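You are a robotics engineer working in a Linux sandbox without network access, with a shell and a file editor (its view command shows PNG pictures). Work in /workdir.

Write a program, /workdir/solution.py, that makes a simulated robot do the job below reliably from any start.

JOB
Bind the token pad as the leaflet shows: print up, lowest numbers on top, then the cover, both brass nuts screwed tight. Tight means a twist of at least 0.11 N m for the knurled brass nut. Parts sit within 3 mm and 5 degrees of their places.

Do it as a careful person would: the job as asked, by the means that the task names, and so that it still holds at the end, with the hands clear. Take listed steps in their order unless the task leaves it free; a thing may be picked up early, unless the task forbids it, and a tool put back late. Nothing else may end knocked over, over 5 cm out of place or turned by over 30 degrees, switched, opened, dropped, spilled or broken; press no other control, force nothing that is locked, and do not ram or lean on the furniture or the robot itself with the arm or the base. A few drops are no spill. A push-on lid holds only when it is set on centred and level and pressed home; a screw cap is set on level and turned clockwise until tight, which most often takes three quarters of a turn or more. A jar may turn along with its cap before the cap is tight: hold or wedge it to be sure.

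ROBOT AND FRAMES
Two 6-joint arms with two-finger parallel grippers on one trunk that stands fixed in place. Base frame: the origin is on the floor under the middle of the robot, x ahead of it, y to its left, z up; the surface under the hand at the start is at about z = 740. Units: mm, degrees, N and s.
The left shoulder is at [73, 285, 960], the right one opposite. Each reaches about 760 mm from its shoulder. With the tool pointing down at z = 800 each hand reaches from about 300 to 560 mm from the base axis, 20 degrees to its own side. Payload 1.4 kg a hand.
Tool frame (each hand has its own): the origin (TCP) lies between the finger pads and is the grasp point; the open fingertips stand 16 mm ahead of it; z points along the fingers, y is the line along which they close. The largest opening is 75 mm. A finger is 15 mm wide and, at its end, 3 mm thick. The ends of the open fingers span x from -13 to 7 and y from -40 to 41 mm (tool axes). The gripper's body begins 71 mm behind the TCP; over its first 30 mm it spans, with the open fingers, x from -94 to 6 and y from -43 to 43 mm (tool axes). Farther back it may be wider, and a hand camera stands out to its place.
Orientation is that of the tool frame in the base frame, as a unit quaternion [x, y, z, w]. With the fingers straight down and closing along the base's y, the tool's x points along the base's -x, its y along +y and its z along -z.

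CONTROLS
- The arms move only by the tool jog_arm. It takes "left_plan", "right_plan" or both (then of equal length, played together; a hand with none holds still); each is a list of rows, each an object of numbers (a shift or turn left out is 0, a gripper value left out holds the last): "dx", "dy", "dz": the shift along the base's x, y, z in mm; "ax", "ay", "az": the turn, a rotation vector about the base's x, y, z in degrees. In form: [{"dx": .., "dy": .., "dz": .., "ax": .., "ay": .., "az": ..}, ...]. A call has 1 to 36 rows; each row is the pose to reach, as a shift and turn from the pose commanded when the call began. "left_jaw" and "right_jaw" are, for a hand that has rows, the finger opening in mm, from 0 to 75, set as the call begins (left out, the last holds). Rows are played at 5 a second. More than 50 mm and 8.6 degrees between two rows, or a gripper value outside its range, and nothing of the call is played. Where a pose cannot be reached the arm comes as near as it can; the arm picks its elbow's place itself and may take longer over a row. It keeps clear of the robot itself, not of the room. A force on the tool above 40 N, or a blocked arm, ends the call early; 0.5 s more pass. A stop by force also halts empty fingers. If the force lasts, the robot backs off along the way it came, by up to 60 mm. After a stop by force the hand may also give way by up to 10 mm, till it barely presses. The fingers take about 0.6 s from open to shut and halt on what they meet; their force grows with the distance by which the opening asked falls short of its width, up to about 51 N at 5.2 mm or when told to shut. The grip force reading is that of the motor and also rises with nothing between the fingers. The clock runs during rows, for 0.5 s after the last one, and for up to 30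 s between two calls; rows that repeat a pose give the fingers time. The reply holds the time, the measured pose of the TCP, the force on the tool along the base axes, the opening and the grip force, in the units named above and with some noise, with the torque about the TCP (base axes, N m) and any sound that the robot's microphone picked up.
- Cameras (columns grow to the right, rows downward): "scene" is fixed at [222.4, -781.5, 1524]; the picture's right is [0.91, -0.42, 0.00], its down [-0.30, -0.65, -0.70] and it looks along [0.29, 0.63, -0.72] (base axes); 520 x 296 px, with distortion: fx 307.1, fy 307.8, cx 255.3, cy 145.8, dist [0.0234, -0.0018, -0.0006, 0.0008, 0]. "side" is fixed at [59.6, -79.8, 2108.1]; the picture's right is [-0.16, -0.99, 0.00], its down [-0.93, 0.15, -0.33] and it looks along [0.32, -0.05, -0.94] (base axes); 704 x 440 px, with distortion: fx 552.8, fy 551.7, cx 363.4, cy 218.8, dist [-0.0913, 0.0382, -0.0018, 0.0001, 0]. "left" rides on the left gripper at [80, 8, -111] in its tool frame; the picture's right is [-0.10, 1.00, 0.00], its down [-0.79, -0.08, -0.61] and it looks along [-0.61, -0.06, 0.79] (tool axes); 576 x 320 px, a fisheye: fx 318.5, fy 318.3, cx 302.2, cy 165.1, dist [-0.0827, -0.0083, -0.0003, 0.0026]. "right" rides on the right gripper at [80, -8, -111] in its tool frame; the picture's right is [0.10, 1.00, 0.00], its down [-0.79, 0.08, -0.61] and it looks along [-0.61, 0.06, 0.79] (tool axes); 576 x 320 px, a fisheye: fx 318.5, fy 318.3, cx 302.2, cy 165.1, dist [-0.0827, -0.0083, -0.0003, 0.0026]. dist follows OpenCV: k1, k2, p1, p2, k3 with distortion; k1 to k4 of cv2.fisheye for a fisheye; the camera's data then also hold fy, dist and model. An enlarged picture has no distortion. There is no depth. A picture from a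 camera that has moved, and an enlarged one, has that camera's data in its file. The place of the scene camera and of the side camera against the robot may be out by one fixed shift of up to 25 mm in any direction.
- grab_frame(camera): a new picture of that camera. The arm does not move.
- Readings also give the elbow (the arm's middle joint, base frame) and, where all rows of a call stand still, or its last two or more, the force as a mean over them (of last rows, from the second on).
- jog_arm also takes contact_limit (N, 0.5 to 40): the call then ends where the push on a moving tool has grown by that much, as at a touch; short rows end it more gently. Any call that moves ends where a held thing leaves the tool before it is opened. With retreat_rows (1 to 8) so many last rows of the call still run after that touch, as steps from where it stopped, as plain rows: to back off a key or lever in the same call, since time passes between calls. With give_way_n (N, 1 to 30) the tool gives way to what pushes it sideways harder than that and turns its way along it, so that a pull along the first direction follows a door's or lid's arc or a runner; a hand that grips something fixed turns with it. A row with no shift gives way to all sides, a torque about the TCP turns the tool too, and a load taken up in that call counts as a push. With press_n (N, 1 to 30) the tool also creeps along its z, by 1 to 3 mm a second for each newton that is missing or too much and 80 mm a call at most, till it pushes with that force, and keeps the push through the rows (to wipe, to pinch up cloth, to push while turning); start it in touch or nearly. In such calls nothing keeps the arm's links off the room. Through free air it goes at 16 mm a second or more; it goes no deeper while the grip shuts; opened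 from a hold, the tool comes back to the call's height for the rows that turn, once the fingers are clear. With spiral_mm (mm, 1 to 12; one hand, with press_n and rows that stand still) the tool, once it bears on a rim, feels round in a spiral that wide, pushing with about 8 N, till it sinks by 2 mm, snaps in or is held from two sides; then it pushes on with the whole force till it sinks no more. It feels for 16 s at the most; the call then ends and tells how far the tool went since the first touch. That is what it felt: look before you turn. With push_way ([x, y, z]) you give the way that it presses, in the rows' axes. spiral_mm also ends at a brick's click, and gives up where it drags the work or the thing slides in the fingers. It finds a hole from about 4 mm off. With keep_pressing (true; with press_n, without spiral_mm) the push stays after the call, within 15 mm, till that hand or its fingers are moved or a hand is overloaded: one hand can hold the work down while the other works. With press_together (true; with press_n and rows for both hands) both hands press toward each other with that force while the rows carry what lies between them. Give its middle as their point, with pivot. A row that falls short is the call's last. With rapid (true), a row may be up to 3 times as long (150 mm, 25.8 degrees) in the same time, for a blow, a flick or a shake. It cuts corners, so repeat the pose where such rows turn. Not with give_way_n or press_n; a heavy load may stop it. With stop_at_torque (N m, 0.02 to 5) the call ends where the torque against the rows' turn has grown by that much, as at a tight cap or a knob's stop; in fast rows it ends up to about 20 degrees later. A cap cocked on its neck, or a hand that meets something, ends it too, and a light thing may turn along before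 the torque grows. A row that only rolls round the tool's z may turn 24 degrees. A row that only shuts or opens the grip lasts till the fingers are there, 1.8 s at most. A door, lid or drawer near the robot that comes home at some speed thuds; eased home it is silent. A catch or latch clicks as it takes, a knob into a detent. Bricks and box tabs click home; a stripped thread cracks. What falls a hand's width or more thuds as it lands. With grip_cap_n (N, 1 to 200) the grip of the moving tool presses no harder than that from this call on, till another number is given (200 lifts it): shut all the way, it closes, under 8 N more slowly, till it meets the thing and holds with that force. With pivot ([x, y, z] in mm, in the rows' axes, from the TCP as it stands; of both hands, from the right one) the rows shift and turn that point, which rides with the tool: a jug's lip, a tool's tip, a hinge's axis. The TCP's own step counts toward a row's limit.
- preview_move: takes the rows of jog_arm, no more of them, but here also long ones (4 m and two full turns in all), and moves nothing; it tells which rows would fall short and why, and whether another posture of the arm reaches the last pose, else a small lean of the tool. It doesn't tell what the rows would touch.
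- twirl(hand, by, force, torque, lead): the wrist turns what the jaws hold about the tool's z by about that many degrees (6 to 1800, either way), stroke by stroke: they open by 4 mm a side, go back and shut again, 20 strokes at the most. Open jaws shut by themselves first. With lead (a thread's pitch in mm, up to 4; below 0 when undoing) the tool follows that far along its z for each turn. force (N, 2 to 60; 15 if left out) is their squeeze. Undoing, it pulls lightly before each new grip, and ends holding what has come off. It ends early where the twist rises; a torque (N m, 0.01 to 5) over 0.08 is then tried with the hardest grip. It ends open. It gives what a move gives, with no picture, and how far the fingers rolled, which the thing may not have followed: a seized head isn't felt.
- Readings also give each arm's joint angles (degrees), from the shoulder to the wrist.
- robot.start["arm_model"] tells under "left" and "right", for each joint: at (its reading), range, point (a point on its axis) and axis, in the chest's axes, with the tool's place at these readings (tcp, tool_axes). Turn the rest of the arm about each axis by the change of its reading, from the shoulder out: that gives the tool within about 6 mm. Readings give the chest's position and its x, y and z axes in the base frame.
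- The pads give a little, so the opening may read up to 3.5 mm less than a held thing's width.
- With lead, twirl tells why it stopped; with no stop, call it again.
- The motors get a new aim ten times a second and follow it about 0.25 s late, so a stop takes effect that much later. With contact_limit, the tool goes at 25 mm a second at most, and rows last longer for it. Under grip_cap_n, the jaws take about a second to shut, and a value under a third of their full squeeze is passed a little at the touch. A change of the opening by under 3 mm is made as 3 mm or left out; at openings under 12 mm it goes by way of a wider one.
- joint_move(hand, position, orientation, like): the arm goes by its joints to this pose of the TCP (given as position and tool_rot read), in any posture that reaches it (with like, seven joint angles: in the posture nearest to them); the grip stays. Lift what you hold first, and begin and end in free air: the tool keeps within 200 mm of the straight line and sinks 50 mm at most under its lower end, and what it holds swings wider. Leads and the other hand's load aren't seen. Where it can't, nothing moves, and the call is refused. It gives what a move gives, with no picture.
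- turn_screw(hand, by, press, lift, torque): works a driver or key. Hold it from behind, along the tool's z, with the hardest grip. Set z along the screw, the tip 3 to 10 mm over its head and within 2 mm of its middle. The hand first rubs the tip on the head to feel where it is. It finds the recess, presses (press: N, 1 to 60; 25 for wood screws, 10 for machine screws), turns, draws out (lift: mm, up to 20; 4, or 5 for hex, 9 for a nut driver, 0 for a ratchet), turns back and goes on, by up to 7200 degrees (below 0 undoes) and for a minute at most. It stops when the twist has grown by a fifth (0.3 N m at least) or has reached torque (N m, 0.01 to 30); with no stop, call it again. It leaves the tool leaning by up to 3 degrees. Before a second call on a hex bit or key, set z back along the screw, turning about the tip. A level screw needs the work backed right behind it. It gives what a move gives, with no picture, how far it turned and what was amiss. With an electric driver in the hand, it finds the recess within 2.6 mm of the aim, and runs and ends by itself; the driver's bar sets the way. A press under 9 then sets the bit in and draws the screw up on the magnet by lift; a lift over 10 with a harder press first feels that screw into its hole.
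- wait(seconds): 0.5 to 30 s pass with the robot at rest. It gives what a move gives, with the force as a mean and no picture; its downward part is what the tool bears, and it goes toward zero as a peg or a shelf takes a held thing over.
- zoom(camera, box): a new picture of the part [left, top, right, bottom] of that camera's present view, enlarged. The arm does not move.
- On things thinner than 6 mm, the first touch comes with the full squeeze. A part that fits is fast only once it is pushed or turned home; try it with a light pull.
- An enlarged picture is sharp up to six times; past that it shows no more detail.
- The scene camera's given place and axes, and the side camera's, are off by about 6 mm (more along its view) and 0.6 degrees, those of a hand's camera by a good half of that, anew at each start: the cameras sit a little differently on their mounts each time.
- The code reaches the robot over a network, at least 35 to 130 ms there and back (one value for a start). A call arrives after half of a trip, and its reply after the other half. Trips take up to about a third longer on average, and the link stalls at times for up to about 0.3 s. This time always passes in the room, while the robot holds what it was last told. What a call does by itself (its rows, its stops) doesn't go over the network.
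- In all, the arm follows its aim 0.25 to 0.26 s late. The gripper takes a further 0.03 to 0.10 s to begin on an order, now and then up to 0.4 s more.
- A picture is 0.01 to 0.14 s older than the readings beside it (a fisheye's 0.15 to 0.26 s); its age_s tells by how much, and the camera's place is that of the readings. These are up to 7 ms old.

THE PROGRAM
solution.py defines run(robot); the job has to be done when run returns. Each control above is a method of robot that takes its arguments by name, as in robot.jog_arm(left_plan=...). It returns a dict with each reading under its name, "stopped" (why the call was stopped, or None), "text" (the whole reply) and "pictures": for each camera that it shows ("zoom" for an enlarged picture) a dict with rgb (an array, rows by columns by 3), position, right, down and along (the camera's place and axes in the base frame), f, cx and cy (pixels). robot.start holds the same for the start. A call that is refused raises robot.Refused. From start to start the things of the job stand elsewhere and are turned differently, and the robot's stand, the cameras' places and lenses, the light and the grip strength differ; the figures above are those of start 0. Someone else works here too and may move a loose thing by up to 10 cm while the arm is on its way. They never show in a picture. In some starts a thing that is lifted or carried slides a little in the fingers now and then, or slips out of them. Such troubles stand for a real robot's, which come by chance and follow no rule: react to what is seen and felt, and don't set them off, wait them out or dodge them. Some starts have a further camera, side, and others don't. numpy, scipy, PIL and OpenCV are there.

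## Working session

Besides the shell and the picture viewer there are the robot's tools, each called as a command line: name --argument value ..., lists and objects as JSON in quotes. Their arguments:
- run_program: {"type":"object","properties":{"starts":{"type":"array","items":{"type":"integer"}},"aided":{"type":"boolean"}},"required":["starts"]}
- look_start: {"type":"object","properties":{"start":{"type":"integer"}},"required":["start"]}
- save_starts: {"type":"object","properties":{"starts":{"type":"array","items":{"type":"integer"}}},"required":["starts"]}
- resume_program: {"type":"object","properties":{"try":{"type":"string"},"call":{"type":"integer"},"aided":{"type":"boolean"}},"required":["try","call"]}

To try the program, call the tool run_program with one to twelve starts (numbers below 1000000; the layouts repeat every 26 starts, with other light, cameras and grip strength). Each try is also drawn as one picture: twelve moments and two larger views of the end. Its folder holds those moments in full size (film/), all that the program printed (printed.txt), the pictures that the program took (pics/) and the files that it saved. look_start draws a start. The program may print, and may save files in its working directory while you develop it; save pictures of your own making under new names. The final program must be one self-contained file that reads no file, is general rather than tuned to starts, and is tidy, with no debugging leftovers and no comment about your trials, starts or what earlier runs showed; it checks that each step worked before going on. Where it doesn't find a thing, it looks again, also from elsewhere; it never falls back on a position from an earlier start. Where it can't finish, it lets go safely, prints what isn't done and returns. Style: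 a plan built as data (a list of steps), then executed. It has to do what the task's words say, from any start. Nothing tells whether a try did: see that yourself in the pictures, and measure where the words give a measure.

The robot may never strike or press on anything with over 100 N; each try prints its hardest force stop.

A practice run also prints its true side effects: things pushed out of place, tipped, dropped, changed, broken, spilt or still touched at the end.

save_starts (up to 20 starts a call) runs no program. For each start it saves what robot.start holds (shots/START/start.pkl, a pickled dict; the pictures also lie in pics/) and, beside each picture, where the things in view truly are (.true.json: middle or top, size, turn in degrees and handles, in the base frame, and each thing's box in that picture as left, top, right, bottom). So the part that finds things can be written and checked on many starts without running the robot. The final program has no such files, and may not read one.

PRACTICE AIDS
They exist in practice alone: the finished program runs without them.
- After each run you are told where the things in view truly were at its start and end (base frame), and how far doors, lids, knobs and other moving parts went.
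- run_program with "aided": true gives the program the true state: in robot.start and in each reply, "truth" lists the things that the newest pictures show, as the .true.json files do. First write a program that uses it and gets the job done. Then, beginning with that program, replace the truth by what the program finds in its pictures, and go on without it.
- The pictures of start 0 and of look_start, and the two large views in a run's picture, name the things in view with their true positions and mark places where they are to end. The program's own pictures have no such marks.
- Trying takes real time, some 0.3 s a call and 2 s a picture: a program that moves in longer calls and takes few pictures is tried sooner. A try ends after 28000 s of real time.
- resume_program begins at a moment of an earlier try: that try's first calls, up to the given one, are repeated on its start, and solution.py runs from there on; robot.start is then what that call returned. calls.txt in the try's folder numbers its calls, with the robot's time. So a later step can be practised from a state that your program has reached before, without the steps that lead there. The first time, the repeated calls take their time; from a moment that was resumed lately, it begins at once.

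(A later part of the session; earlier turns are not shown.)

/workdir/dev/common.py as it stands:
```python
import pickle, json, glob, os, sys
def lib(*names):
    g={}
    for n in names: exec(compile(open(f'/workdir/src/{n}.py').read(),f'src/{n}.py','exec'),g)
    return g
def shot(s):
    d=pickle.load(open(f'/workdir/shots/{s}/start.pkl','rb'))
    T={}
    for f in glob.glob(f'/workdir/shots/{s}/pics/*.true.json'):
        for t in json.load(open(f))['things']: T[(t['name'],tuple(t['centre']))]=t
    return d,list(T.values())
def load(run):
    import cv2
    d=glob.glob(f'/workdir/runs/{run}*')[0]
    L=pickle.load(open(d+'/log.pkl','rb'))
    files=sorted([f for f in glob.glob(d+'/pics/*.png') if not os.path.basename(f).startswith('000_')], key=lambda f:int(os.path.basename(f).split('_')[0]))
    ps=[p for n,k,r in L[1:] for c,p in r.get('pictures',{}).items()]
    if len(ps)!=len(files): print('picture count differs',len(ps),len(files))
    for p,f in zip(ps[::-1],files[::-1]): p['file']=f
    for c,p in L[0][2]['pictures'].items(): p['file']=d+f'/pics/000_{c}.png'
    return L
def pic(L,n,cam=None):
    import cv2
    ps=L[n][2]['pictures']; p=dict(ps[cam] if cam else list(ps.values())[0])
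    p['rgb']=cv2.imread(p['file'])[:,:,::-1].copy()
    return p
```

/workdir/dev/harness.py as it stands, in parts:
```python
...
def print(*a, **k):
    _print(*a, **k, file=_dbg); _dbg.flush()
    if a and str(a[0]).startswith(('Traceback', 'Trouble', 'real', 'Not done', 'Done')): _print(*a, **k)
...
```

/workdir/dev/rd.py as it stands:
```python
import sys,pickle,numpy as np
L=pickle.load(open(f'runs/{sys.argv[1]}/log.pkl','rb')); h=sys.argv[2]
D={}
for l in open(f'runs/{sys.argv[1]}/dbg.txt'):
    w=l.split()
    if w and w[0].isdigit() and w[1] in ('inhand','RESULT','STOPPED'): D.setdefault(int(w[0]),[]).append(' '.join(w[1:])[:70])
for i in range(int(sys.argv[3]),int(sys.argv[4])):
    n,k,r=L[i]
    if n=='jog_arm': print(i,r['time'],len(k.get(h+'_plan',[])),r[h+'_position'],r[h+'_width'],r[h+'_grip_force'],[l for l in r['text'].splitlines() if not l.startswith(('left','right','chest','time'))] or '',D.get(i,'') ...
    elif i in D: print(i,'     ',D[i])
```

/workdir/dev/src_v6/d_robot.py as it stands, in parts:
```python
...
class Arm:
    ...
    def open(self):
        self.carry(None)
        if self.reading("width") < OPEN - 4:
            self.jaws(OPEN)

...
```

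run_program --starts '[52,53,54,55,56,57]'

```text
start 52: the program ran to its end; ended at 1480 s after 870 calls; force stops 0; side effects: none; picture: runs/055_start52/film.png
truly, at the start (base frame, mm): back board middle [492.0, -178.0, 767.0], turned -77.0 degrees; blue token wad middle [608.0, 23.0, 745.0], turned -124.0 degrees; green token wad middle [321.0, -291.0, 745.0], turned 174.0 degrees; yellow token wad middle [329.0, -61.0, 745.0], turned 60.0 degrees; pink token wad middle [480.0, -463.0, 745.0], turned -11.0 degrees; red pad cover middle [601.0, -179.0, 755.0], turned -84.0 degrees; knurled brass nut middle [648.0, 178.0, 745.0], turned -53.0 degrees; knurled brass nut middle [663.0, -483.0, 745.0], turned 33.0 degrees; cover rest middle [601.0, -179.0, 747.0], turned -84.0 degrees
truly, at the end (base frame, mm): back board middle [510.0, -186.0, 767.0], turned 91.0 degrees; blue token wad middle [511.0, -186.0, 749.0], turned 91.0 degrees; green token wad middle [511.0, -186.0, 759.0], turned 91.0 degrees; yellow token wad middle [510.0, -186.0, 769.0], turned 91.0 degrees; pink token wad middle [510.0, -186.0, 779.0], turned 91.0 degrees; red pad cover middle [510.0, -186.0, 785.0], turned 91.0 degrees; knurled brass nut middle [667.0, 180.0, 745.0], turned -60.0 degrees; knurled brass nut middle [494.0, -238.0, 792.0], turned -133.0 degrees; cover rest middle [601.0, -179.0, 747.0], turned -85.0 degrees
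Trouble: the nut isn't down on the cover
Trouble: the nut slipped from the left hand
Trouble: the nut slipped from the left hand
Trouble: the nut slipped from the left hand
Trouble: the nut slipped from the left hand
Trouble: the nut slipped from the left hand
Trouble: the nut slipped from the left hand
Trouble: the nut slipped from the left hand
Trouble: the nut slipped from the left hand
Not done: screw the second nut tight
real 1555 calls 870

start 53: the program ran to its end; ended at 1998 s after 1155 calls; force stops 0; side effects: none; picture: runs/055_start53/film.png
truly, at the start (base frame, mm): back board middle [453.0, 80.0, 767.0], turned -84.0 degrees; blue token wad middle [681.0, 407.0, 745.0], turned 24.0 degrees; green token wad middle [588.0, -180.0, 745.0], turned -74.0 degrees; yellow token wad middle [453.0, 386.0, 745.0], turned -45.0 degrees; pink token wad middle [318.0, 40.0, 745.0], turned 156.0 degrees; red pad cover middle [584.0, 37.0, 755.0], turned -81.0 degrees; knurled brass nut middle [424.0, 215.0, 745.0], turned -19.0 degrees; knurled brass nut middle [659.0, 68.0, 745.0], turned -69.0 degrees
truly, at the end (base frame, mm): back board middle [414.0, 108.0, 767.0], turned -36.0 degrees; blue token wad middle [413.0, 108.0, 749.0], turned -36.0 degrees; green token wad middle [414.0, 108.0, 759.0], turned -36.0 degrees; yellow token wad middle [413.0, 108.0, 769.0], turned -36.0 degrees; pink token wad middle [413.0, 108.0, 779.0], turned -36.0 degrees; red pad cover middle [413.0, 108.0, 785.0], turned -36.0 degrees; knurled brass nut middle [382.0, 152.0, 792.0], turned -13.0 degrees; knurled brass nut middle [466.0, 91.0, 792.0], turned -117.0 degrees
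Trouble: the board slipped from the left hand
Trouble: the posts can't be made out
Trouble: the pink slipped from the right hand
Trouble: the pink slipped from the right hand
Done: the pad is bound
real 2277 calls 1155

start 54: the program ran to its end; ended at 1498 s after 883 calls; force stops 0; side effects: none; picture: runs/055_start54/film.png
truly, at the start (base frame, mm): back board middle [316.0, -337.0, 767.0], turned 105.0 degrees; blue token wad middle [452.0, -141.0, 745.0], turned 34.0 degrees; green token wad middle [487.0, -300.0, 745.0], turned -138.0 degrees; yellow token wad middle [472.0, 51.0, 745.0], turned -65.0 degrees; pink token wad middle [638.0, -368.0, 745.0], turned -108.0 degrees; red pad cover middle [628.0, -160.0, 755.0], turned -111.0 degrees; knurled brass nut middle [564.0, 122.0, 745.0], turned -25.0 degrees; knurled brass nut middle [567.0, -490.0, 745.0], turned 15.0 degrees; cover rest middle [628.0, -160.0, 747.0], turned -111.0 degrees
truly, at the end (base frame, mm): back board middle [358.0, -321.0, 767.0], turned -130.0 degrees; blue token wad middle [358.0, -321.0, 749.0], turned -130.0 degrees; green token wad middle [358.0, -320.0, 759.0], turned -130.0 degrees; yellow token wad middle [358.0, -320.0, 769.0], turned -130.0 degrees; pink token wad middle [358.0, -320.0, 779.0], turned -130.0 degrees; red pad cover middle [358.0, -320.0, 785.0], turned -130.0 degrees; knurled brass nut middle [338.0, -371.0, 792.0], turned -58.0 degrees; knurled brass nut middle [405.0, -292.0, 792.0], turned 31.0 degrees; cover rest middle [628.0, -160.0, 747.0], turned -111.0 degrees
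Done: the pad is bound
real 1811 calls 883

start 55: the program ran to its end; ended at 1755 s after 985 calls; force stops 0; side effects: none; picture: runs/055_start55/film.png
truly, at the start (base frame, mm): back board middle [437.0, -53.0, 767.0], turned 28.0 degrees; blue token wad middle [600.0, 133.0, 745.0], turned 114.0 degrees; green token wad middle [434.0, -371.0, 745.0], turned -137.0 degrees; yellow token wad middle [424.0, 179.0, 745.0], turned 168.0 degrees; pink token wad middle [593.0, -268.0, 745.0], turned 118.0 degrees; red pad cover middle [582.0, -77.0, 755.0], turned -104.0 degrees; knurled brass nut middle [504.0, 326.0, 745.0], turned 44.0 degrees; knurled brass nut middle [368.0, -251.0, 745.0], turned -129.0 degrees; cover rest middle [582.0, -77.0, 747.0], turned -104.0 degrees
truly, at the end (base frame, mm): back board middle [451.0, -81.0, 767.0], turned 108.0 degrees; blue token wad middle [451.0, -81.0, 749.0], turned 108.0 degrees; green token wad middle [451.0, -82.0, 759.0], turned 108.0 degrees; yellow token wad middle [451.0, -82.0, 769.0], turned 108.0 degrees; pink token wad middle [451.0, -81.0, 779.0], turned 108.0 degrees; red pad cover middle [451.0, -82.0, 785.0], turned 108.0 degrees; knurled brass nut middle [419.0, -37.0, 792.0], turned -24.0 degrees; knurled brass nut middle [451.0, -136.0, 792.0], turned -12.0 degrees
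Trouble: the pink doesn't go onto the posts
Done: the pad is bound
real 2045 calls 985

start 56: the program ran to its end; ended at 1356 s after 814 calls; force stops 0; side effects: none; picture: runs/055_start56/film.png
truly, at the start (base frame, mm): back board middle [306.0, -128.0, 767.0], turned -129.0 degrees; blue token wad middle [628.0, 156.0, 745.0], turned -88.0 degrees; green token wad middle [553.0, -471.0, 745.0], turned 143.0 degrees; yellow token wad middle [435.0, 115.0, 745.0], turned 90.0 degrees; pink token wad middle [576.0, -175.0, 745.0], turned 118.0 degrees; red pad cover middle [610.0, -10.0, 755.0], turned -90.0 degrees; knurled brass nut middle [457.0, 386.0, 745.0], turned 126.0 degrees; knurled brass nut middle [457.0, -80.0, 745.0], turned -7.0 degrees; cover rest middle [610.0, -10.0, 747.0], turned -90.0 degrees
truly, at the end (base frame, mm): back board middle [325.0, -118.0, 767.0], turned -148.0 degrees; blue token wad middle [325.0, -118.0, 749.0], turned -148.0 degrees; green token wad middle [325.0, -118.0, 759.0], turned -148.0 degrees; yellow token wad middle [325.0, -117.0, 769.0], turned -148.0 degrees; pink token wad middle [324.0, -118.0, 779.0], turned -148.0 degrees; red pad cover middle [325.0, -117.0, 785.0], turned -148.0 degrees; knurled brass nut middle [290.0, -160.0, 792.0], turned -133.0 degrees; knurled brass nut middle [378.0, -104.0, 792.0], turned -55.0 degrees
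Done: the pad is bound
real 1656 calls 814

start 57: the program ran to its end; ended at 1600 s after 945 calls; force stops 0; side effects: none; picture: runs/055_start57/film.png
truly, at the start (base frame, mm): back board middle [401.0, -98.0, 767.0], turned 176.0 degrees; blue token wad middle [661.0, 211.0, 745.0], turned -8.0 degrees; green token wad middle [552.0, -244.0, 745.0], turned -176.0 degrees; yellow token wad middle [383.0, 189.0, 745.0], turned 125.0 degrees; pink token wad middle [506.0, -500.0, 745.0], turned 9.0 degrees; red pad cover middle [573.0, 6.0, 755.0], turned -59.0 degrees; knurled brass nut middle [675.0, 294.0, 745.0], turned -161.0 degrees; knurled brass nut middle [520.0, -178.0, 745.0], turned -29.0 degrees
truly, at the end (base frame, mm): back board middle [420.0, -86.0, 767.0], turned 168.0 degrees; blue token wad middle [421.0, -86.0, 749.0], turned 168.0 degrees; green token wad middle [421.0, -86.0, 759.0], turned 168.0 degrees; yellow token wad middle [421.0, -85.0, 769.0], turned 168.0 degrees; pink token wad middle [420.0, -85.0, 779.0], turned 168.0 degrees; red pad cover middle [421.0, -85.0, 785.0], turned 169.0 degrees; knurled brass nut middle [366.0, -92.0, 792.0], turned 53.0 degrees; knurled brass nut middle [468.0, -113.0, 792.0], turned 94.0 degrees
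Trouble: the blue slipped from the left hand
Trouble: the blue has slid to the fingers' ends
Trouble: the pink slipped from the right hand
Done: the pad is bound
real 1889 calls 945
```

```bash
cd /workdir && d=runs/055_start52; grep -n -E "CHECKPOINT" $d/dbg.txt; awk '/CHECKPOINT first7/{f=1} f' $d/dbg.txt | grep -E "move|shut|at grasp|Trouble|STOPPED|settle|round|inhand" | cut -c1-170 | head -48
```

```text
117:79 CHECKPOINT parts0 79
139:109 CHECKPOINT back1 109
244:188 CHECKPOINT blue2 188
284:230 CHECKPOINT green3 230
325:274 CHECKPOINT yellow4 274
363:315 CHECKPOINT pink5 315
406:376 CHECKPOINT cover6 376
515:660 CHECKPOINT first7 660
633:870 CHECKPOINT hands9 870
665 round [ 494.43 -238.44  797.47] tilt 0.0 score 0.87 found 0.82 err 0.101
670 round [642.86 180.64 740.94] tilt 0.0 score 0.95 found 1.0 err 0.108
671 round [642.6  180.71 741.16] tilt 0.0 score 0.88 found 1.0 err 0.092
671 move nut False left 85 grip [-3.98  3.34  9.42] 320 38 to [400.  30. 751.] -40 stance 0
674 round [644.42 178.36 744.51] tilt 0.0 score 0.81 found 1.0 err 0.114
677 round [647.89 178.73 744.24] tilt 0.0 score 0.8 found 1.0 err 0.086
678 settle True [ 0.36  0.23 -0.02]
679 at grasp [-0.08  0.31 -0.23  0.24 -0.01  0.31] [ 9.9 -0.6 -1.5]
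680 shut [-0.98  0.61 -2.52  0.24 -0.01  0.31] 0.0 35.1
682 round [642.88 183.32 749.38] tilt 0.0 score 0.5 found 0.21 err 0.295
Trouble: the nut slipped from the left hand
691 round [ 494.51 -238.79  797.27] tilt 0.0 score 0.88 found 0.85 err 0.092
696 round [643.86 179.03 743.09] tilt 0.0 score 0.88 found 1.0 err 0.112
696 move nut False left 85 grip [-4.88  1.78  9.42] 340 38 to [400.  30. 751.] -80 stance 0
699 round [647.25 177.24 744.23] tilt 0.0 score 0.81 found 1.0 err 0.113
702 round [649.91 178.4  744.24] tilt 0.0 score 0.8 found 1.0 err 0.079
703 settle True [-0.49 -0.52  1.53]
704 at grasp [ 0.05  1.1  -2.54  0.19 -0.    0.35] [ 7.3 -0.2 -1.1]
705 shut [-0.95  0.51 -3.53  0.29  0.34  0.24] 0.0 39.7
707 round [653.38 179.04 745.15] tilt 0.0 score 0.48 found 0.33 err 0.022
Trouble: the nut slipped from the left hand
716 round [ 494.46 -238.6   797.3 ] tilt 0.0 score 0.88 found 0.9 err 0.088
717 round [ 551.78 -225.04  801.62] tilt 0.0 score 0.36 found 0.21 err 0.297
721 round [647.4  180.15 743.51] tilt 0.0 score 0.88 found 1.0 err 0.067
721 move nut False left 85 grip [-5.19  0.    9.42] 360 38 to [400.  30. 751.] -120 stance 0
724 round [652.07 179.12 743.91] tilt 0.0 score 0.81 found 1.0 err 0.086
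727 round [654.05 178.85 743.98] tilt 0.0 score 0.81 found 1.0 err 0.105
728 settle True [ 0.96 -1.12  0.1 ]
729 settle True [ 0.43  1.12 -0.5 ]
730 settle False [ 1.29 -0.81  1.92]
731 settle False [-0.3   0.    0.25]
732 at grasp [-2.27  0.04 -2.67  0.18  0.44 -0.03] [-2.9  0.8  0. ]
733 shut [-2.07 -0.26 -3.17  0.18  0.44 -0.03] 0.0 32.3
735 round [652.42 178.25 746.51] tilt 0.0 score 0.51 found 0.29 err 0.048
Trouble: the nut slipped from the left hand
744 round [ 494.68 -238.43  797.43] tilt 0.0 score 0.88 found 0.88 err 0.095
745 round [ 552.79 -224.76  801.43] tilt 0.0 score 0.36 found 0.24 err 0.503
749 round [650.12 178.77 742.03] tilt 0.0 score 0.86 found 1.0 err 0.112
749 move nut False left 86 grip [-4.88  1.78  9.42] 340 38 to [400.  30. 751.] -40 stance 0
752 round [652.7  176.77 743.89] tilt 0.0 score 0.8 found 1.0 err 0.107
755 round [654.99 177.   744.2 ] tilt 0.0 score 0.79 found 1.0 err 0.137
756 settle True [ 1.16 -1.09  1.38]
757 settle True [-0.65  0.3  -0.61]
758 at grasp [-0.66  0.67 -0.9   0.09  0.02  0.28] [-7.7  1.8  3. ]
759 shut [-1.06  0.17 -1.99 -0.1   0.16  0.2 ] 0.0 39.2
761 round [650.75 180.54 747.06] tilt 0.0 score 0.56 found 0.21 err 0.067
Trouble: the nut slipped from the left hand
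770 round [ 494.99 -238.45  796.84] tilt 0.0 score 0.88 found 0.82 err 0.079
```

```bash
cd /workdir && d=runs/055_start52; awk '/CHECKPOINT cover6/{f=1} /CHECKPOINT first7/{f=0} f' $d/dbg.txt | grep -E "tighten|on post|Trouble|fit cover|RESULT" | cut -c1-170 | head -48
```

```text
379 fit cover True [0.58 0.   0.7  0.98 0.5  0.56] [ 464.97 -182.73  786.23] 119.57 tilt 0.41 [6.   1.   0.12]
435 RESULT nut [-0.32 -1.09  2.5 ] [0.2 0.3 3.2]
554 tighten 5.52 torque 0.005 gap 6.3 19.4 [-2.3  0.8 21.3] [ 478.3  -231.65  806.06] 60
556 tighten 5.55 torque -0.015 gap 6.4 19.4 [-3.2  1.3 24.7] [ 478.87 -232.04  805.6 ] 65
557 tighten 5.58 torque 0.025 gap 6.3 19.4 [ 1.6  0.8 23.8] [ 479.6  -232.6   805.64] 65
558 tighten 5.61 torque -0.015 gap 6.0 19.4 [-4.4 -0.6 23.1] [ 479.72 -233.1   805.47] 65
559 tighten 5.63 torque 0.015 gap 5.7 19.4 [-4.1 -0.8 23.2] [ 480.11 -233.26  805.19] 65
560 tighten 5.66 torque -0.015 gap 5.7 19.4 [-0.5  0.2 23.5] [ 480.08 -233.76  805.14] 65
561 tighten 5.69 torque 0.005 gap 5.5 19.4 [-0.3 -0.7 23.4] [ 480.17 -233.48  804.89] 65
562 tighten 5.72 torque 0.025 gap 5.2 19.4 [ 0.7 -0.5 24.4] [ 480.66 -234.36  804.47] 65
563 tighten 5.75 torque 0.045 gap 5.3 19.4 [ 1.5 -0.5 24.4] [ 480.56 -233.06  804.6 ] 65
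564 tighten 5.77 torque -0.025 gap 4.8 19.4 [-1.6 -1.  23.4] [ 480.6  -233.22  804.22] 65
565 tighten 5.8 torque 0.035 gap 4.6 19.4 [-0.7 -1.9 24. ] [ 480.69 -233.12  803.96] 65
566 tighten 5.83 torque 0.045 gap 4.5 19.4 [ 1.3 -4.4 24.9] [ 480.7  -233.12  803.73] 65
567 tighten 5.86 torque 0.005 gap 4.1 19.4 [-1.4 -2.7 24.1] [ 480.57 -233.33  803.44] 65
573 tighten 5.89 torque 0.042 gap 4.1 19.4 [-3.  -3.  23.8] [ 481.99 -231.41  803.24] 65
585 tighten 5.91 torque -0.075 gap 7.0 19.4 [-1.   3.2 19.4] [ 482.73 -230.64  806.94] 53
587 tighten 5.94 torque -0.005 gap 6.6 19.4 [-5.9  1.4 22.1] [ 483.37 -230.57  806.19] 60
593 tighten 5.96 torque 0.075 gap 6.4 19.4 [-3.7  1.3 21.8] [ 484.49 -231.42  806.1 ] 60
600 tighten 5.99 torque 0.13 gap 6.2 19.4 [-2.9  0.3 23.2] [ 485.85 -232.27  805.64] 64
606 tighten 6.02 torque 0.192 gap 6.0 19.4 [-3.   0.4 22.6] [ 486.56 -233.11  805.74] 64
612 fit cover True [0.38 0.   0.48 0.98 0.06 0.56] [ 480.18 -177.31  779.74] 115.82 tilt 2.91 [6.   1.   0.13]
614 on post 0 [-0.1  -2.88 14.72]
Trouble: the nut isn't down on the cover
618 fit cover True [0.46 0.08 0.45 0.93 0.   0.38] [ 476.71 -180.73  786.61] 116.32 tilt 0.68 [6.   1.   0.14]
620 on post 0 [ 0.04  0.62 11.35]
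636 tighten 6.04 torque 0.117 gap 4.2 19.4 [-4.6  1.1 20. ] [ 490.46 -235.16  803.86] 53
643 tighten 6.06 torque 0.135 gap 3.6 19.7 [-3.   0.9 20.6] [ 494.96 -236.02  803.18] 59
650 tighten 6.09 torque 0.133 gap 3.6 19.7 [-1.5  1.3 22.6] [ 499.52 -237.67  802.86] 64
656 fit cover True [1.   0.12 0.64 0.82 0.   0.62] [ 510.85 -186.87  786.57] 90.64 tilt 0.14 [6.   1.   0.14]
659 on post 0 [ 0.06  0.77 11.37]
```

```bash
cd /workdir && cat > dev/nutz.py <<'E'
import re,glob,sys,numpy as np
rows=[]
for f in sorted(glob.glob('runs/0[45]*/dbg.txt')):
    L=open(f).read().splitlines()
    for i,l in enumerate(L):
        if ' move nut' in l:
            m=re.search(r'move nut (\w+) (\w+) (\d+) grip \[.*?\] (-?\d+) (-?\d+)',l)
            zs=[];w=None;inh=None
            for k in L[i+1:i+30]:
                if ' move ' in k: break
                r=re.search(r' round \[\s*(\S+)\s+(\S+)\s+([\d.]+)',k)
                if r and w is None: zs.append([float(x) for x in r.groups()])
                if ' shut ' in k and w is None: w=k.split(']')[1].split()[0]; sz=re.search(r'\[\s*(\S+)\s+(\S+)\s+(\S+)',k).group(3)
                if 'inhand' in k and inh is None: inh=k.split('inhand')[1][:22]
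            if len(zs)>=2 and w is not None:
                print(f[5:17],m.group(1)[0],m.group(2)[0],'pitch',m.group(5),np.round(zs[-1][:2]),'z',[round(z[2]-751,1) for z in zs],'shutz',sz,'w',w,inh)
E
python3 dev/nutz.py | grep -E "^(047|055|040)" | cut -c1-130
```

```text
040_start27/ T l pitch 0 [413. 210.] z [-2.8, -1.1] shutz -0.45 w 20.4  [ 0.27 -0.14 -0.64  0
040_start27/ F l pitch 45 [648.  62.] z [0.3, 0.7] shutz -2.89 w 20.5  [ 0.53 -0.1  -1.37  0
040_start27/ T l pitch 0 [520. 182.] z [0.7, -0.6] shutz -2.86 w 20.2  [-0.08  0.36 -0.5  -0
040_start29/ T r pitch 0 [ 370. -249.] z [0.1, 0.4] shutz -1.14 w 19.5  [-0.2  -0.27 -0.06 -0
040_start29/ T l pitch 0 [503. 330.] z [1.6, 0.8] shutz -0.67 w 20.3  [ 0.22 -0.25 -1.13  0
040_start33/ F r pitch 28 [ 602. -371.] z [-0.6, 0.4] shutz -1.98 w 20.2  [-0.07  0.14  0.12  0
040_start33/ T r pitch 0 [ 370. -331.] z [0.9, 0.8] shutz -0.86 w 20.6  [ 0.12  0.02  0.43 -0
040_start33/ F l pitch 0 [387. 357.] z [-1.6, -1.4] shutz -0.99 w 20.6  [ 0.38  0.2  -0.72 -0
040_start33/ T r pitch 0 [309. 119.] z [-1.5, -1.6] shutz -1.95 w 20.6  [ 0.57 -0.27 -1.12  0
040_start35/ T r pitch 0 [351.  94.] z [-1.3, -1.1] shutz -2.49 w 19.6  [-0.07 -0.13  0.09 -0
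040_start35/ F r pitch 0 [ 486. -182.] z [-1.6, -1.8] shutz -1.25 w 20.6  [-0.04  0.21 -0.58 -0
040_start35/ T l pitch 0 [ 279. -121.] z [-1.2, -0.8] shutz -2.01 w 19.4  [-0.08  0.04  0.34  0
040_start36/ T r pitch 0 [ 488. -250.] z [-2.5, -0.8] shutz -2.98 w 20.0  [ 0.06 -0.17 -0.65 -0
040_start36/ T r pitch 0 [496. -21.] z [-2.4, -1.8] shutz -0.79 w 19.3  [-0.08  0.17 -0.21  0
040_start41/ T r pitch 0 [398.  78.] z [-0.8, -0.5] shutz -1.57 w 19.5  [-0.18 -0.08  0.59 -0
040_start41/ F r pitch 38 [ 668. -267.] z [1.2, 0.8] shutz -1.67 w 20.7  [-0.15 -0.15  0.28 -0
040_start41/ T r pitch 0 [ 521. -271.] z [0.1, 0.3] shutz -1.92 w 19.5  [ 0.45  0.05  0.13 -0
040_start42/ F r pitch 45 [ 668. -328.] z [0.6, 1.2] shutz 0.09 w 19.2  [-0.01  0.26  0.   -0
040_start42/ T r pitch 0 [490. -92.] z [-1.5, -1.1] shutz -1.94 w 20.4  [-0.23  0.16  0.1  -0
040_start42/ F l pitch 0 [499. 132.] z [2.1, 1.8] shutz -0.85 w 20.4  [ 0.05 -0.26  0.02 -0
040_start42/ T r pitch 0 [399.  31.] z [-0.1, -0.5] shutz -0.06 w 20.7  [-0.38 -0.16  0.46  0
040_start43/ T r pitch 0 [ 511. -203.] z [-0.1, -0.4] shutz -2.44 w 19.4  [ 0.2  -0.16  0.17 -0
040_start43/ T l pitch 0 [373. 252.] z [-0.7, -1.2] shutz -0.06 w 20.9  [ 0.22 -0.15 -0.21  0
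040_start44/ F r pitch 28 [ 568. -509.] z [-0.8, -0.1] shutz -2.51 w 19.6  [-0.01 -0.05  0.21 -0
040_start44/ T l pitch 0 [371. -59.] z [0.3, -0.6] shutz -2.92 w 20.9  [ 0.14  0.04 -0.44 -0
040_start44/ T l pitch 0 [554. 204.] z [-0.4, 0.4] shutz -3.07 w 20.7  [ 0.15  0.15 -0.12 -0
040_start46/ T r pitch 0 [404.  58.] z [0.9, 0.3] shutz -0.78 w 19.6  [-0.34 -0.28  0.16 -0
040_start46/ F r pitch 28 [ 588. -267.] z [0.5, 0.7] shutz -2.21 w 20.3  [-0.19 -0.11  0.07 -0
040_start46/ T r pitch 0 [ 520. -270.] z [-3.0, -2.4] shutz -1.72 w 20.7  [ 0.55  0.82 -1.83 -0
047_start30/ T r pitch 0 [458. -79.] z [-0.4, -2.3] shutz -1.43 w 19.7  [-0.16 -0.06 -0.38 -0
047_start30/ F l pitch 0 [456. 387.] z [0.8, -0.8] shutz 1.27 w 20.2  [ 0.07 -0.04  0.39 -0
047_start30/ T r pitch 0 [338.  90.] z [0.0, 0.5] shutz -1.8 w 19.4  [-0.04 -0.07  0.15 -0
047_start32/ T l pitch 0 [571. 185.] z [-0.5, -1.1] shutz -2.27 w 20.1  [-0.   -0.    0.11 -0
047_start32/ F r pitch 0 [ 509. -149.] z [-1.8, -1.8] shutz -0.25 w 20.5  [ 0.13 -0.77 -1.61 -0
047_start32/ T l pitch 0 [342. -91.] z [-1.4, -1.0] shutz -1.7 w 20.5  [ 0.02  0.45 -0.3  -0
047_start40/ T r pitch 0 [ 466. -329.] z [-0.2, -0.3] shutz -1.56 w 20.4  [-0.02 -0.12  0.25 -0
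047_start40/ T r pitch 0 [485. -43.] z [-0.7, -1.8] shutz -0.06 w 19.5  [-0.15 -0.16  0.02  0
047_start47/ T l pitch 0 [512. 200.] z [1.6, 0.7] shutz -1.05 w 20.5  [-0.29  0.11  0.5   0
047_start47/ F r pitch 0 [ 410. -134.] z [-0.4, -3.8] shutz -0.76 w 19.2  [ 0.02  0.56 -0.69  0
047_start47/ T l pitch 0 [340. -91.] z [-1.8, -1.0] shutz 0.41 w 20.1  [-0.19 -0.47  0.19 -0
047_start48/ T r pitch 0 [ 306. -362.] z [-3.1, -1.8] shutz -1.45 w 19.6  [ 0.02  0.16 -0.1   0
047_start48/ F l pitch 0 [467. 321.] z [-0.7, -0.4] shutz -1.66 w 19.6  [ 0.01 -0.07  0.16 -0
047_start48/ T r pitch 0 [309. 119.] z [-0.7, -0.2] shutz -2.85 w 20.4  [ 0.07  0.19 -0.54 -0
047_start49/ F l pitch 45 [668. 319.] z [1.6, 1.3] shutz 1.13 w 19.2  [-0.02 -0.17 -0.21  0
047_start49/ T l pitch 0 [490. 330.] z [0.5, 1.1] shutz -0.26 w 19.4  [-0.16 -0.16  0.35  0
047_start49/ F r pitch 0 [ 361. -383.] z [-2.2, -1.3] shutz -1.34 w 20.5  [-0.21 -0.32  0.19  0
047_start49/ T l pitch 0 [312. -91.] z [0.0, -2.6] shutz 0.46 w 20.7  [ 0.05 -0.16  0.06  0
047_start50/ F l pitch 45 [674.  56.] z [1.3, 0.7] shutz -2.25 w 20.0  [-0.08  0.05 -0.08  0
047_start50/ T r pitch 0 [399.  30.] z [1.7, -2.5] shutz -0.48 w 20.7  [-0.36  0.4  -0.3  -0
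047_start50/ T r pitch 0 [ 305. -349.] z [-1.4, -1.3] shutz -2.62 w 20.0  [-0.17 -0.48  0.12 -0
047_start51/ T l pitch 0 [480. 244.] z [-2.8, -2.3] shutz -0.39 w 20.9  [ 0.3  -0.02 -0.63  0
047_start51/ F r pitch 45 [ 652. -282.] z [1.3, 1.1] shutz -0.36 w 20.5  [ 0.13 -0.07 -0.03  0
047_start51/ T l pitch 0 [372. -31.] z [0.8, 0.7] shutz -0.54 w 20.7  [ 0.17  0.26  0.33  0
055_start52/ F r pitch 45 [ 662. -484.] z [0.3, 0.6] shutz -1.93 w 20.7  [ 0.31 -0.37  0.07  0
055_start52/ T r pitch 0 [ 516. -365.] z [-2.4, -1.2] shutz -0.28 w 20.1  [-0.12  0.02  0.15 -0
055_start52/ F l pitch 38 [648. 179.] z [-6.5, -6.8] shutz -2.52 w 0.0 None
055_start52/ F l pitch 38 [650. 178.] z [-6.8, -6.8] shutz -3.53 w 0.0 None
055_start52/ F l pitch 38 [654. 179.] z [-7.1, -7.0] shutz -3.17 w 0.0 None
055_start52/ F l pitch 38 [655. 177.] z [-7.1, -6.8] shutz -1.99 w 0.0 None
055_start52/ F l pitch 38 [657. 179.] z [-6.8, -6.5] shutz -2.55 w 0.0 None
055_start52/ F l pitch 38 [662. 180.] z [-7.2, -7.2] shutz -1.06 w 0.0 None
055_start52/ F l pitch 38 [663. 180.] z [-8.4, -7.0] shutz -1.77 w 0.0 None
055_start52/ F l pitch 38 [666. 181.] z [-9.3, -7.2] shutz -0.02 w 0.0 None
055_start53/ T l pitch 0 [427. 217.] z [-0.5, -0.8] shutz -2.26 w 19.5  [ 0.13  0.21 -0.9  -0
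055_start53/ F l pitch 45 [660.  69.] z [1.2, 0.6] shutz -3.56 w 20.7  [-0.4   0.33 -1.29  0
055_start53/ T l pitch 0 [514. 213.] z [-0.4, -0.4] shutz -0.91 w 20.7  [-0.17  0.15 -1.02  0
055_start54/ F r pitch 28 [ 568. -491.] z [0.1, 0.8] shutz -1.35 w 20.4  [-0.06 -0.06  0.24 -0
055_start54/ T r pitch 0 [ 519. -359.] z [-0.9, 0.1] shutz -1.24 w 20.8  [ 0.18  0.49 -1.    0
055_start54/ F l pitch 28 [564. 122.] z [0.8, 1.1] shutz -3.3 w 20.8  [-0.03  0.2  -0.    0
055_start54/ T r pitch 0 [429.   1.] z [-1.2, -0.5] shutz -0.99 w 20.8  [-0.09  0.02 -0.22  0
055_start55/ T r pitch 0 [ 369. -252.] z [-2.2, 0.1] shutz -0.53 w 19.5  [-0.18 -0.1  -1.03 -0
055_start55/ F l pitch 0 [505. 325.] z [2.0, 1.3] shutz -1.61 w 20.3  [-0.3  -0.09 -0.1  -0
055_start55/ T r pitch 0 [309.  91.] z [1.2, 0.9] shutz -2.5 w 20.6  [-0.01  0.03  0.58  0
055_start56/ T r pitch 0 [458. -80.] z [-1.1, -1.7] shutz -2.52 w 19.6  [-0.09 -0.24  0.41  0
055_start56/ F l pitch 0 [457. 385.] z [-0.1, -1.2] shutz -1.23 w 19.5  [ 0.29 -0.24 -0.11 -0
055_start56/ T r pitch 0 [337.  90.] z [-3.5, -2.3] shutz -1.31 w 20.4  [-0.27 -0.65  0.02  0
055_start57/ T r pitch 0 [ 521. -177.] z [-2.8, -2.3] shutz 0.95 w 19.5  [-0.18 -0.24  0.34 -0
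055_start57/ F l pitch 45 [674. 294.] z [1.1, 0.7] shutz -0.97 w 19.5  [-0.    0.15  0.43  0
055_start57/ T r pitch 0 [430.  -2.] z [1.0, 0.4] shutz -2.67 w 19.5  [-0.38  0.47  0.61 -0
```

```bash
cd /workdir && d=runs/055_start52; grep -E "tips|cal left" $d/dbg.txt | cut -c1-120; python3 - <<'E'
import pickle,numpy as np,sys
sys.path.insert(0,'.')
np.set_printoptions(suppress=True,precision=2,linewidth=190)
st=pickle.load(open('runs/055_start52/ck_first7.pkl','rb'))
c=st['cal']; print(c['state'][:18]); print(np.sqrt(np.diag(c['covariance']))[:18]); print(c['state'][18:36]);print(np.sqrt(np.diag(c['covariance']))[18:36])
E
python3 dev/rd.py 055_start52 left 672 682; ls $d/pics | awk -F_ '$1>=672 && $1<=684'
```

```text
5 tips left [-0.98 -2.73 -0.15] [0.05]
8 tips left [-1.07 -2.48  0.01] [0.02]
40 tips right [0.24 3.17 4.73] [0.06]
43 tips right [0.06 3.14 5.15] [0.04]
[ 0.    0.4   0.2   0.    0.    0.    0.35  0.3   0.6  -0.6   0.    0.    1.    0.   -0.9   0.    0.    0.  ]
[0.6 0.7 0.7 3.  1.8 3.  0.4 0.6 0.4 0.5 2.  2.  2.  0.5 0.4 0.3 0.4 0.3]
[-0.1   0.54 -0.21 -1.12 -0.29 -2.59  0.2   0.19  0.6  -0.65  0.   -0.    0.27 -0.   -0.79 -0.23  0.34  0.08]
[0.59 0.25 0.3  0.24 0.13 0.27 0.11 0.24 0.13 0.34 2.   2.   0.19 0.05 0.1  0.13 0.11 0.27]
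672 1122.3 15 [631.8, 184.2, 832.1] 75.1 0.0  
675 1125.2 5 [636.2, 184.1, 779.0] 75.1 0.0  
678 1130.9 19 [637.0, 188.4, 773.2] 75.1 0.1  
679 1132.4 4 [636.5, 188.3, 761.0] 75.1 0.1  
680 1134.6 6 [635.6, 188.6, 758.7] 0.0 35.1  
673_zoom.json
673_zoom.png
674_zoom.json
674_zoom.png
675_zoom.json
675_zoom.png
678_zoom.json
678_zoom.png
```

```bash
cd /workdir && d=runs/055_start52; awk '$1<=44' $d/dbg.txt | cut -c1-150 | head -30; ls $d/pics | head -30 | tr '\n' ' '; for s in 52 53 54 55 56 57; do echo $s $(awk '/CHECKPOINT parts0/{exit} /cal left/{l++} /cal right/{r++} END{print l,r}' runs/055_start$s/dbg.txt); done
```

```text
5 tips left [-0.98 -2.73 -0.15] [0.05]
8 tips left [-1.07 -2.48  0.01] [0.02]
15 fit blue False [0.   1.   0.68 0.86 1.   0.  ] [607.17  44.42 736.29] -123.93 tilt 2.07 [6.   0.83 0.11]
15 fit blue False [0.   0.   0.02 0.61 0.19 0.12] [554.    72.45 787.33] 52.02 tilt 10.61 [20.   0.   0.1]
15 fit blue False [0.   1.   0.64 0.05 0.12 0.  ] [573.99  45.89 761.01] -120.88 tilt 7.63 [20.    0.5   0.12]
15 fit blue False [0.   0.   0.   0.59 0.25 0.12] [547.89  72.32 792.3 ] 52.19 tilt 12.53 [20.    0.03  0.1 ]
15 fit blue False [0.   1.   0.64 0.8  0.25 0.  ] [582.99  46.35 753.86] -122.59 tilt 4.47 [20.    0.56  0.11]
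15 fit blue False [0.   1.   0.66 0.84 0.56 0.  ] [598.69  45.1  742.44] -123.46 tilt 2.88 [20.    0.61  0.11]
15 fit blue False [0.   0.   0.64 0.05 0.19 0.  ] [570.28  73.85 776.36] -125.49 tilt 8.37 [20.    0.44  0.09]
15 fit blue False [0.04 0.   0.7  0.   0.   0.19] [544.71  59.69 793.76] 50.59 tilt 49.39 [20.    0.78  0.1 ]
15 fit blue False [0.   0.08 0.   0.73 0.38 0.  ] [560.25  62.14 764.93] -121.34 tilt 108.57 [20.    0.06  0.05]
16 fit green False [0.   1.   0.7  0.91 1.   0.  ] [ 321.7  -273.19  733.54] 174.0 tilt 2.59 [6.   0.75 0.1 ]
16 fit green False [0.   1.   0.61 0.05 0.12 0.  ] [ 291.66 -226.87  773.39] -179.91 tilt 9.98 [20.    0.28  0.11]
16 fit green False [0.   0.   0.61 0.05 0.12 0.  ] [ 308.2  -209.54  789.56] 176.13 tilt 12.67 [20.    0.22  0.09]
16 fit green False [0.75 0.   0.   0.66 0.12 0.19] [ 297.96 -207.85  781.52] -12.29 tilt 9.41 [20.    0.06  0.08]
16 fit green False [0.   1.   0.7  0.91 1.   0.  ] [ 321.6  -273.02  733.68] 174.01 tilt 2.59 [20.    0.83  0.1 ]
16 fit green False [0.   1.   0.64 0.05 0.12 0.  ] [ 300.85 -243.06  760.02] 179.02 tilt 8.22 [20.    0.33  0.11]
16 fit green False [0.   1.   0.7  0.91 1.   0.  ] [ 321.72 -273.23  733.51] 174.0 tilt 2.59 [20.    0.78  0.1 ]
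16 fit green False [0.08 0.   0.86 0.   0.06 0.31] [ 306.68 -227.6   776.2 ] -9.16 tilt 59.34 [20.    0.1   0.09]
16 fit green False [0.   0.08 0.27 0.89 0.19 0.06] [ 318.86 -232.6   756.47] 175.17 tilt 103.51 [20.    0.08  0.04]
17 fit yellow True [0.46 1.   1.   0.93 1.   1.  ] [327.65 -42.65 741.9 ] 60.47 tilt 2.58 [6.   0.67 0.12]
17 fit yellow True [0.46 1.   1.   0.93 1.   1.  ] [327.64 -42.65 741.9 ] 60.47 tilt 2.58 [20.    0.67  0.12]
17 fit yellow True [0.46 1.   1.   0.93 1.   1.  ] [327.64 -42.65 741.91] 60.47 tilt 2.58 [20.    0.67  0.12]
17 fit yellow True [0.46 1.   1.   0.93 1.   1.  ] [327.65 -42.65 741.9 ] 60.47 tilt 2.58 [20.    0.67  0.12]
17 fit yellow True [0.46 1.   1.   0.93 1.   1.  ] [327.64 -42.65 741.9 ] 60.47 tilt 2.58 [20.    0.67  0.12]
17 fit yellow True [0.46 1.   1.   0.93 1.   1.  ] [327.65 -42.65 741.9 ] 60.47 tilt 2.58 [20.    0.67  0.12]
17 fit yellow True [0.46 1.   1.   0.93 1.   1.  ] [327.65 -42.65 741.9 ] 60.47 tilt 2.58 [20.    0.67  0.12]
17 fit yellow False [0.62 0.12 1.   0.2  0.12 0.  ] [313.75 -34.23 752.  ] 57.68 tilt 75.61 [20.    0.64  0.09]
17 fit yellow False [0.58 0.12 1.   0.18 0.06 0.12] [314.34 -34.59 751.16] 57.4 tilt 75.15 [20.    0.83  0.1 ]
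18 fit board False [1.   0.25 0.48 1.   0.   0.  ] [ 491.46 -158.47  726.7 ] -76.93 tilt 2.51 [6.   1.   0.01]
000_left.json 000_left.png 000_right.json 000_right.png 000_scene.json 000_scene.png 000_side.json 000_side.png 007_zoom.json 007_zoom.png 010_zoom.json 010_zoom.png 014_zoom.json 014_zoom.png 018_zoom.json 018_zoom.png 019_zoom.json 019_zoom.png 020_zoom.json 020_zoom.png 021_zoom.json 021_zoom.png 022_zoom.json 022_zoom.png 026_zoom.json 026_zoom.png 027_zoom.json 027_zoom.png 028_zoom.json 028_zoom.png 52 14
53 15 10
54 6 13
55 11 15
56 11 10
57 8 11
```

```bash
cd /workdir/dev && cat v2.py | head -60; python3 v2.py 055_start52 2 1.0 1.0 379 612 618 656
```

```text
from common import *; from draw import *
import cv2, numpy as np
G=lib('a_geom','b_cam','c_vision'); globals().update(G)
def getview(L,n):
    r=L[n][2]; v=View(pic(L,n)); d=r['view']; v.pose=d['pose']; v.tool=d['tool']; v.width=d['width']; v.hand=d['hand']
    return read_colours(v,d['cast'],[apply(d['tool'],h) for h in d.get('hulls',gripper_hulls(d['width']))])
if __name__=='__main__':
    run,cols,sc,g=sys.argv[1],int(sys.argv[2]),float(sys.argv[3]),float(sys.argv[4])
    L=load(run); ims=[]
    ns=[n for n,(a,k,r) in enumerate(L) if n and r.get('view')]
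    sel=[]
    for a in sys.argv[5:]:
        if a=='wide': sel+=[n for n in ns if L[n][1]['box'][2]-L[n][1]['box'][0]>440]
        elif '-' in a: lo,hi=map(int,a.split('-')); sel+=[n for n in ns if lo<=n<=hi]
        else: sel.append(int(a))
    for n in sel or ns:
        v=getview(L,n); im=(255*(v.rgb[:,:,::-1]/255.)**(1/g)).astype(np.uint8).copy()
        for name,F in L[n][2].get('fits',[]): draw_fit(G,v,name,v.pose@F,im)
        for P in L[n][2].get('marks',[]):
            for p in P: cv2.circle(im,(int(p[0]*16),int(p[1]*16)),12,(255,0,255),-1,cv2.LINE_AA,4)
        cv2.putText(im,str(n),(4,26),0,1.0,(0,255,255),2); ims.append(im)
    tile(ims,cols,'/workdir/dev/t.png',sc)
```

View /workdir/dev/t.png

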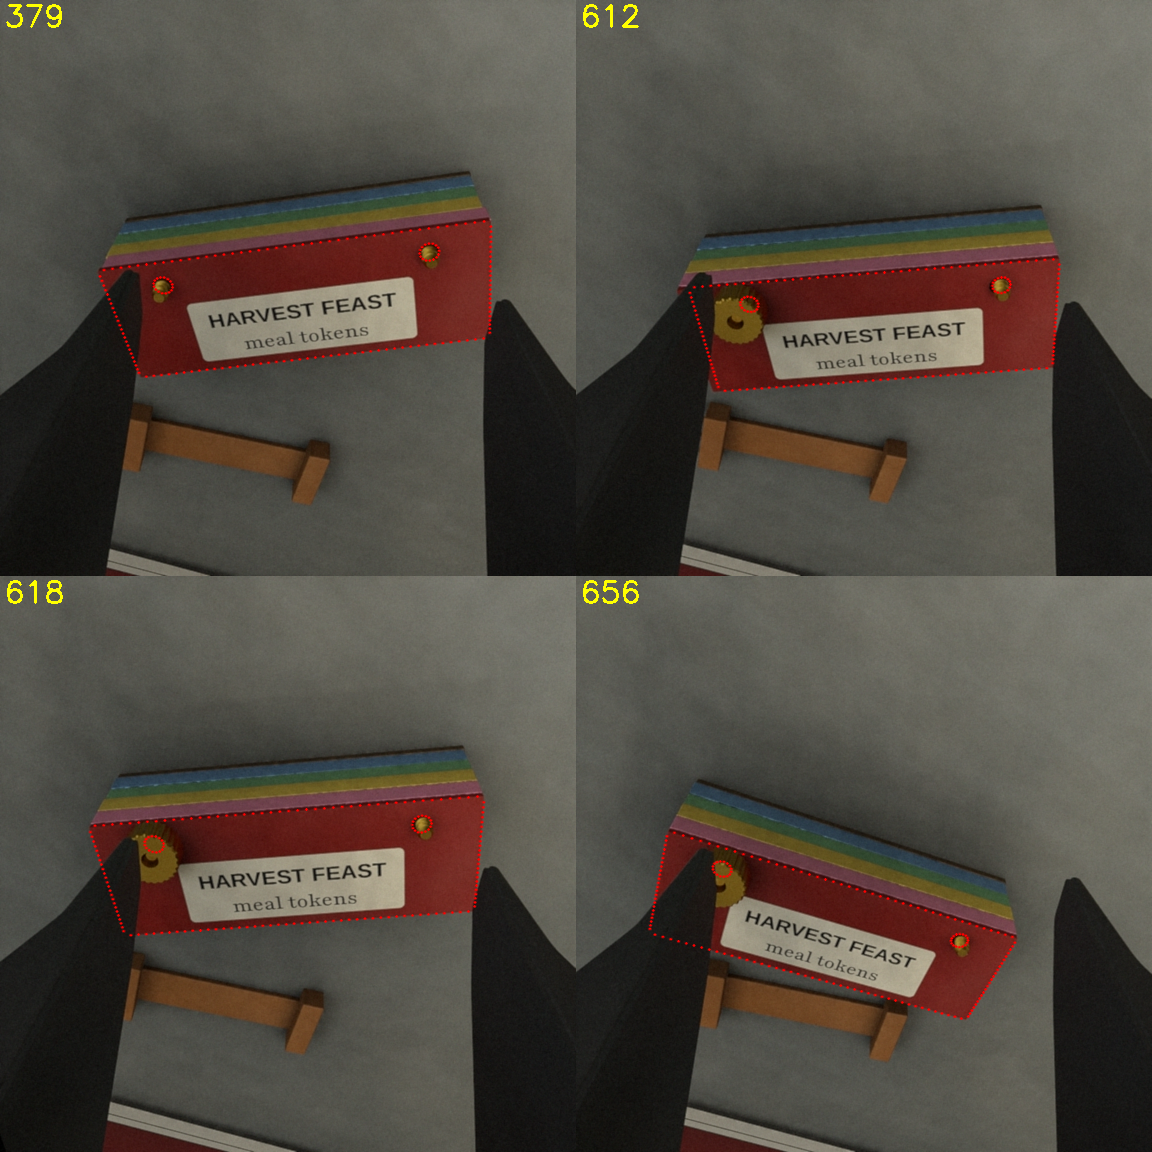

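```bash
cd /workdir && cat dev/tight.py; python3 dev/tight.py 055 | cut -c1-200; python3 dev/tight.py 047 | cut -c1-200
```

```text
import re,sys,glob
for d in sorted(glob.glob(f'/workdir/runs/{sys.argv[1]}*')):
    seq=[]; yaw=None
    for line in open(d+'/dbg.txt'):
        l=line.split()
        if len(l)>1 and l[1]=='tighten':
            f=re.findall(r'\[([^\]]*)\]',line)[0].split()
            seq.append((float(l[2]),float(l[4]),float(l[6]),float(f[2]),l[-1]))
        elif len(l)>3 and l[1]=='fit' and l[3]=='cover' and l[4]=='True':
            y=float(re.findall(r'\] (-?[\d.]+) tilt',line)[0]); p=[float(v) for v in re.findall(r'\[([^\]]*)\]',line)[1].split()]
            if seq:
                print(d.split('start')[1],len(seq),' | '.join(f'{a:.2f} T{b:.3f} g{c:.0f} F{e:.0f}' for a,b,c,e,_ in seq[-4:]),'push',seq[-1][4],f'pad turned {(y-yaw+180)%360-180:.0f}'); seq=[]
            yaw=y
30 19 5.94 T-0.022 g6 F23 | 5.96 T0.030 g6 F24 | 5.99 T0.030 g5 F23 | 6.01 T0.187 g5 F23 push 50 pad turned -4
30 20 5.96 T0.045 g5 F21 | 5.99 T0.087 g4 F23 | 6.01 T0.148 g4 F23 | 6.04 T0.182 g4 F23 push 33 pad turned -12
32 20 5.96 T-0.010 g4 F23 | 5.99 T0.065 g4 F23 | 6.01 T0.115 g4 F22 | 6.04 T0.197 g3 F23 push 66 pad turned -7
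32 22 6.02 T-0.010 g4 F22 | 6.05 T0.055 g4 F21 | 6.07 T0.097 g4 F20 | 6.10 T0.173 g4 F21 push 70 pad turned -7
32 7 6.20 T-0.330 g1 F22 | 6.22 T0.123 g2 F16 | 6.24 T0.148 g2 F20 | 6.27 T0.158 g2 F21 push 70 pad turned -23
40 17 5.88 T0.030 g6 F25 | 5.91 T0.030 g8 F19 | 5.94 T0.125 g8 F22 | 5.96 T0.165 g8 F24 push 60 pad turned -0
40 20 5.97 T0.020 g8 F23 | 5.99 T0.087 g8 F23 | 6.02 T0.133 g7 F22 | 6.04 T0.195 g7 F23 push 54 pad turned -6
47 20 5.96 T0.092 g5 F23 | 5.99 T0.102 g4 F22 | 6.01 T0.152 g4 F23 | 6.04 T0.143 g4 F22 push 69 pad turned -22
47 21 5.99 T0.023 g4 F23 | 6.02 T0.075 g3 F21 | 6.04 T0.157 g3 F24 | 6.06 T0.193 g2 F23 push 70 pad turned -12
47 5 6.11 T-0.110 g2 F18 | 6.13 T0.158 g1 F23 | 6.15 T0.143 g3 F19 | 6.18 T0.185 g3 F22 push 67 pad turned -20
48 33 6.32 T0.160 g2 F24 | 6.35 T0.200 g2 F23 | 6.37 T0.132 g6 F19 | 6.40 T0.157 g5 F22 push 62 pad turned -23
48 21 5.99 T0.000 g4 F21 | 6.02 T0.060 g4 F20 | 6.04 T0.110 g4 F19 | 6.07 T0.177 g4 F19 push 70 pad turned -12
49 18 5.91 T0.022 g7 F23 | 5.94 T0.078 g7 F20 | 5.96 T0.117 g7 F24 | 5.99 T0.163 g7 F24 push 56 pad turned 1
49 18 5.91 T-0.015 g8 F24 | 5.94 T0.063 g7 F22 | 5.96 T0.135 g8 F22 | 5.99 T0.180 g7 F20 push 46 pad turned -6
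50 21 5.99 T0.025 g4 F24 | 6.02 T0.060 g4 F23 | 6.04 T0.135 g3 F23 | 6.07 T0.228 g3 F23 push 70 pad turned -4
50 20 5.96 T0.005 g4 F22 | 5.99 T0.025 g3 F22 | 6.02 T0.153 g3 F23 | 6.04 T0.180 g4 F22 push 70 pad turned -7
51 20 5.97 T0.017 g5 F24 | 5.99 T0.043 g4 F24 | 6.02 T0.082 g4 F23 | 6.04 T0.167 g4 F22 push 63 pad turned -1
51 22 6.02 T-0.005 g6 F23 | 6.05 T0.083 g6 F23 | 6.07 T0.130 g6 F22 | 6.10 T0.212 g6 F22 push 51 pad turned -9
```

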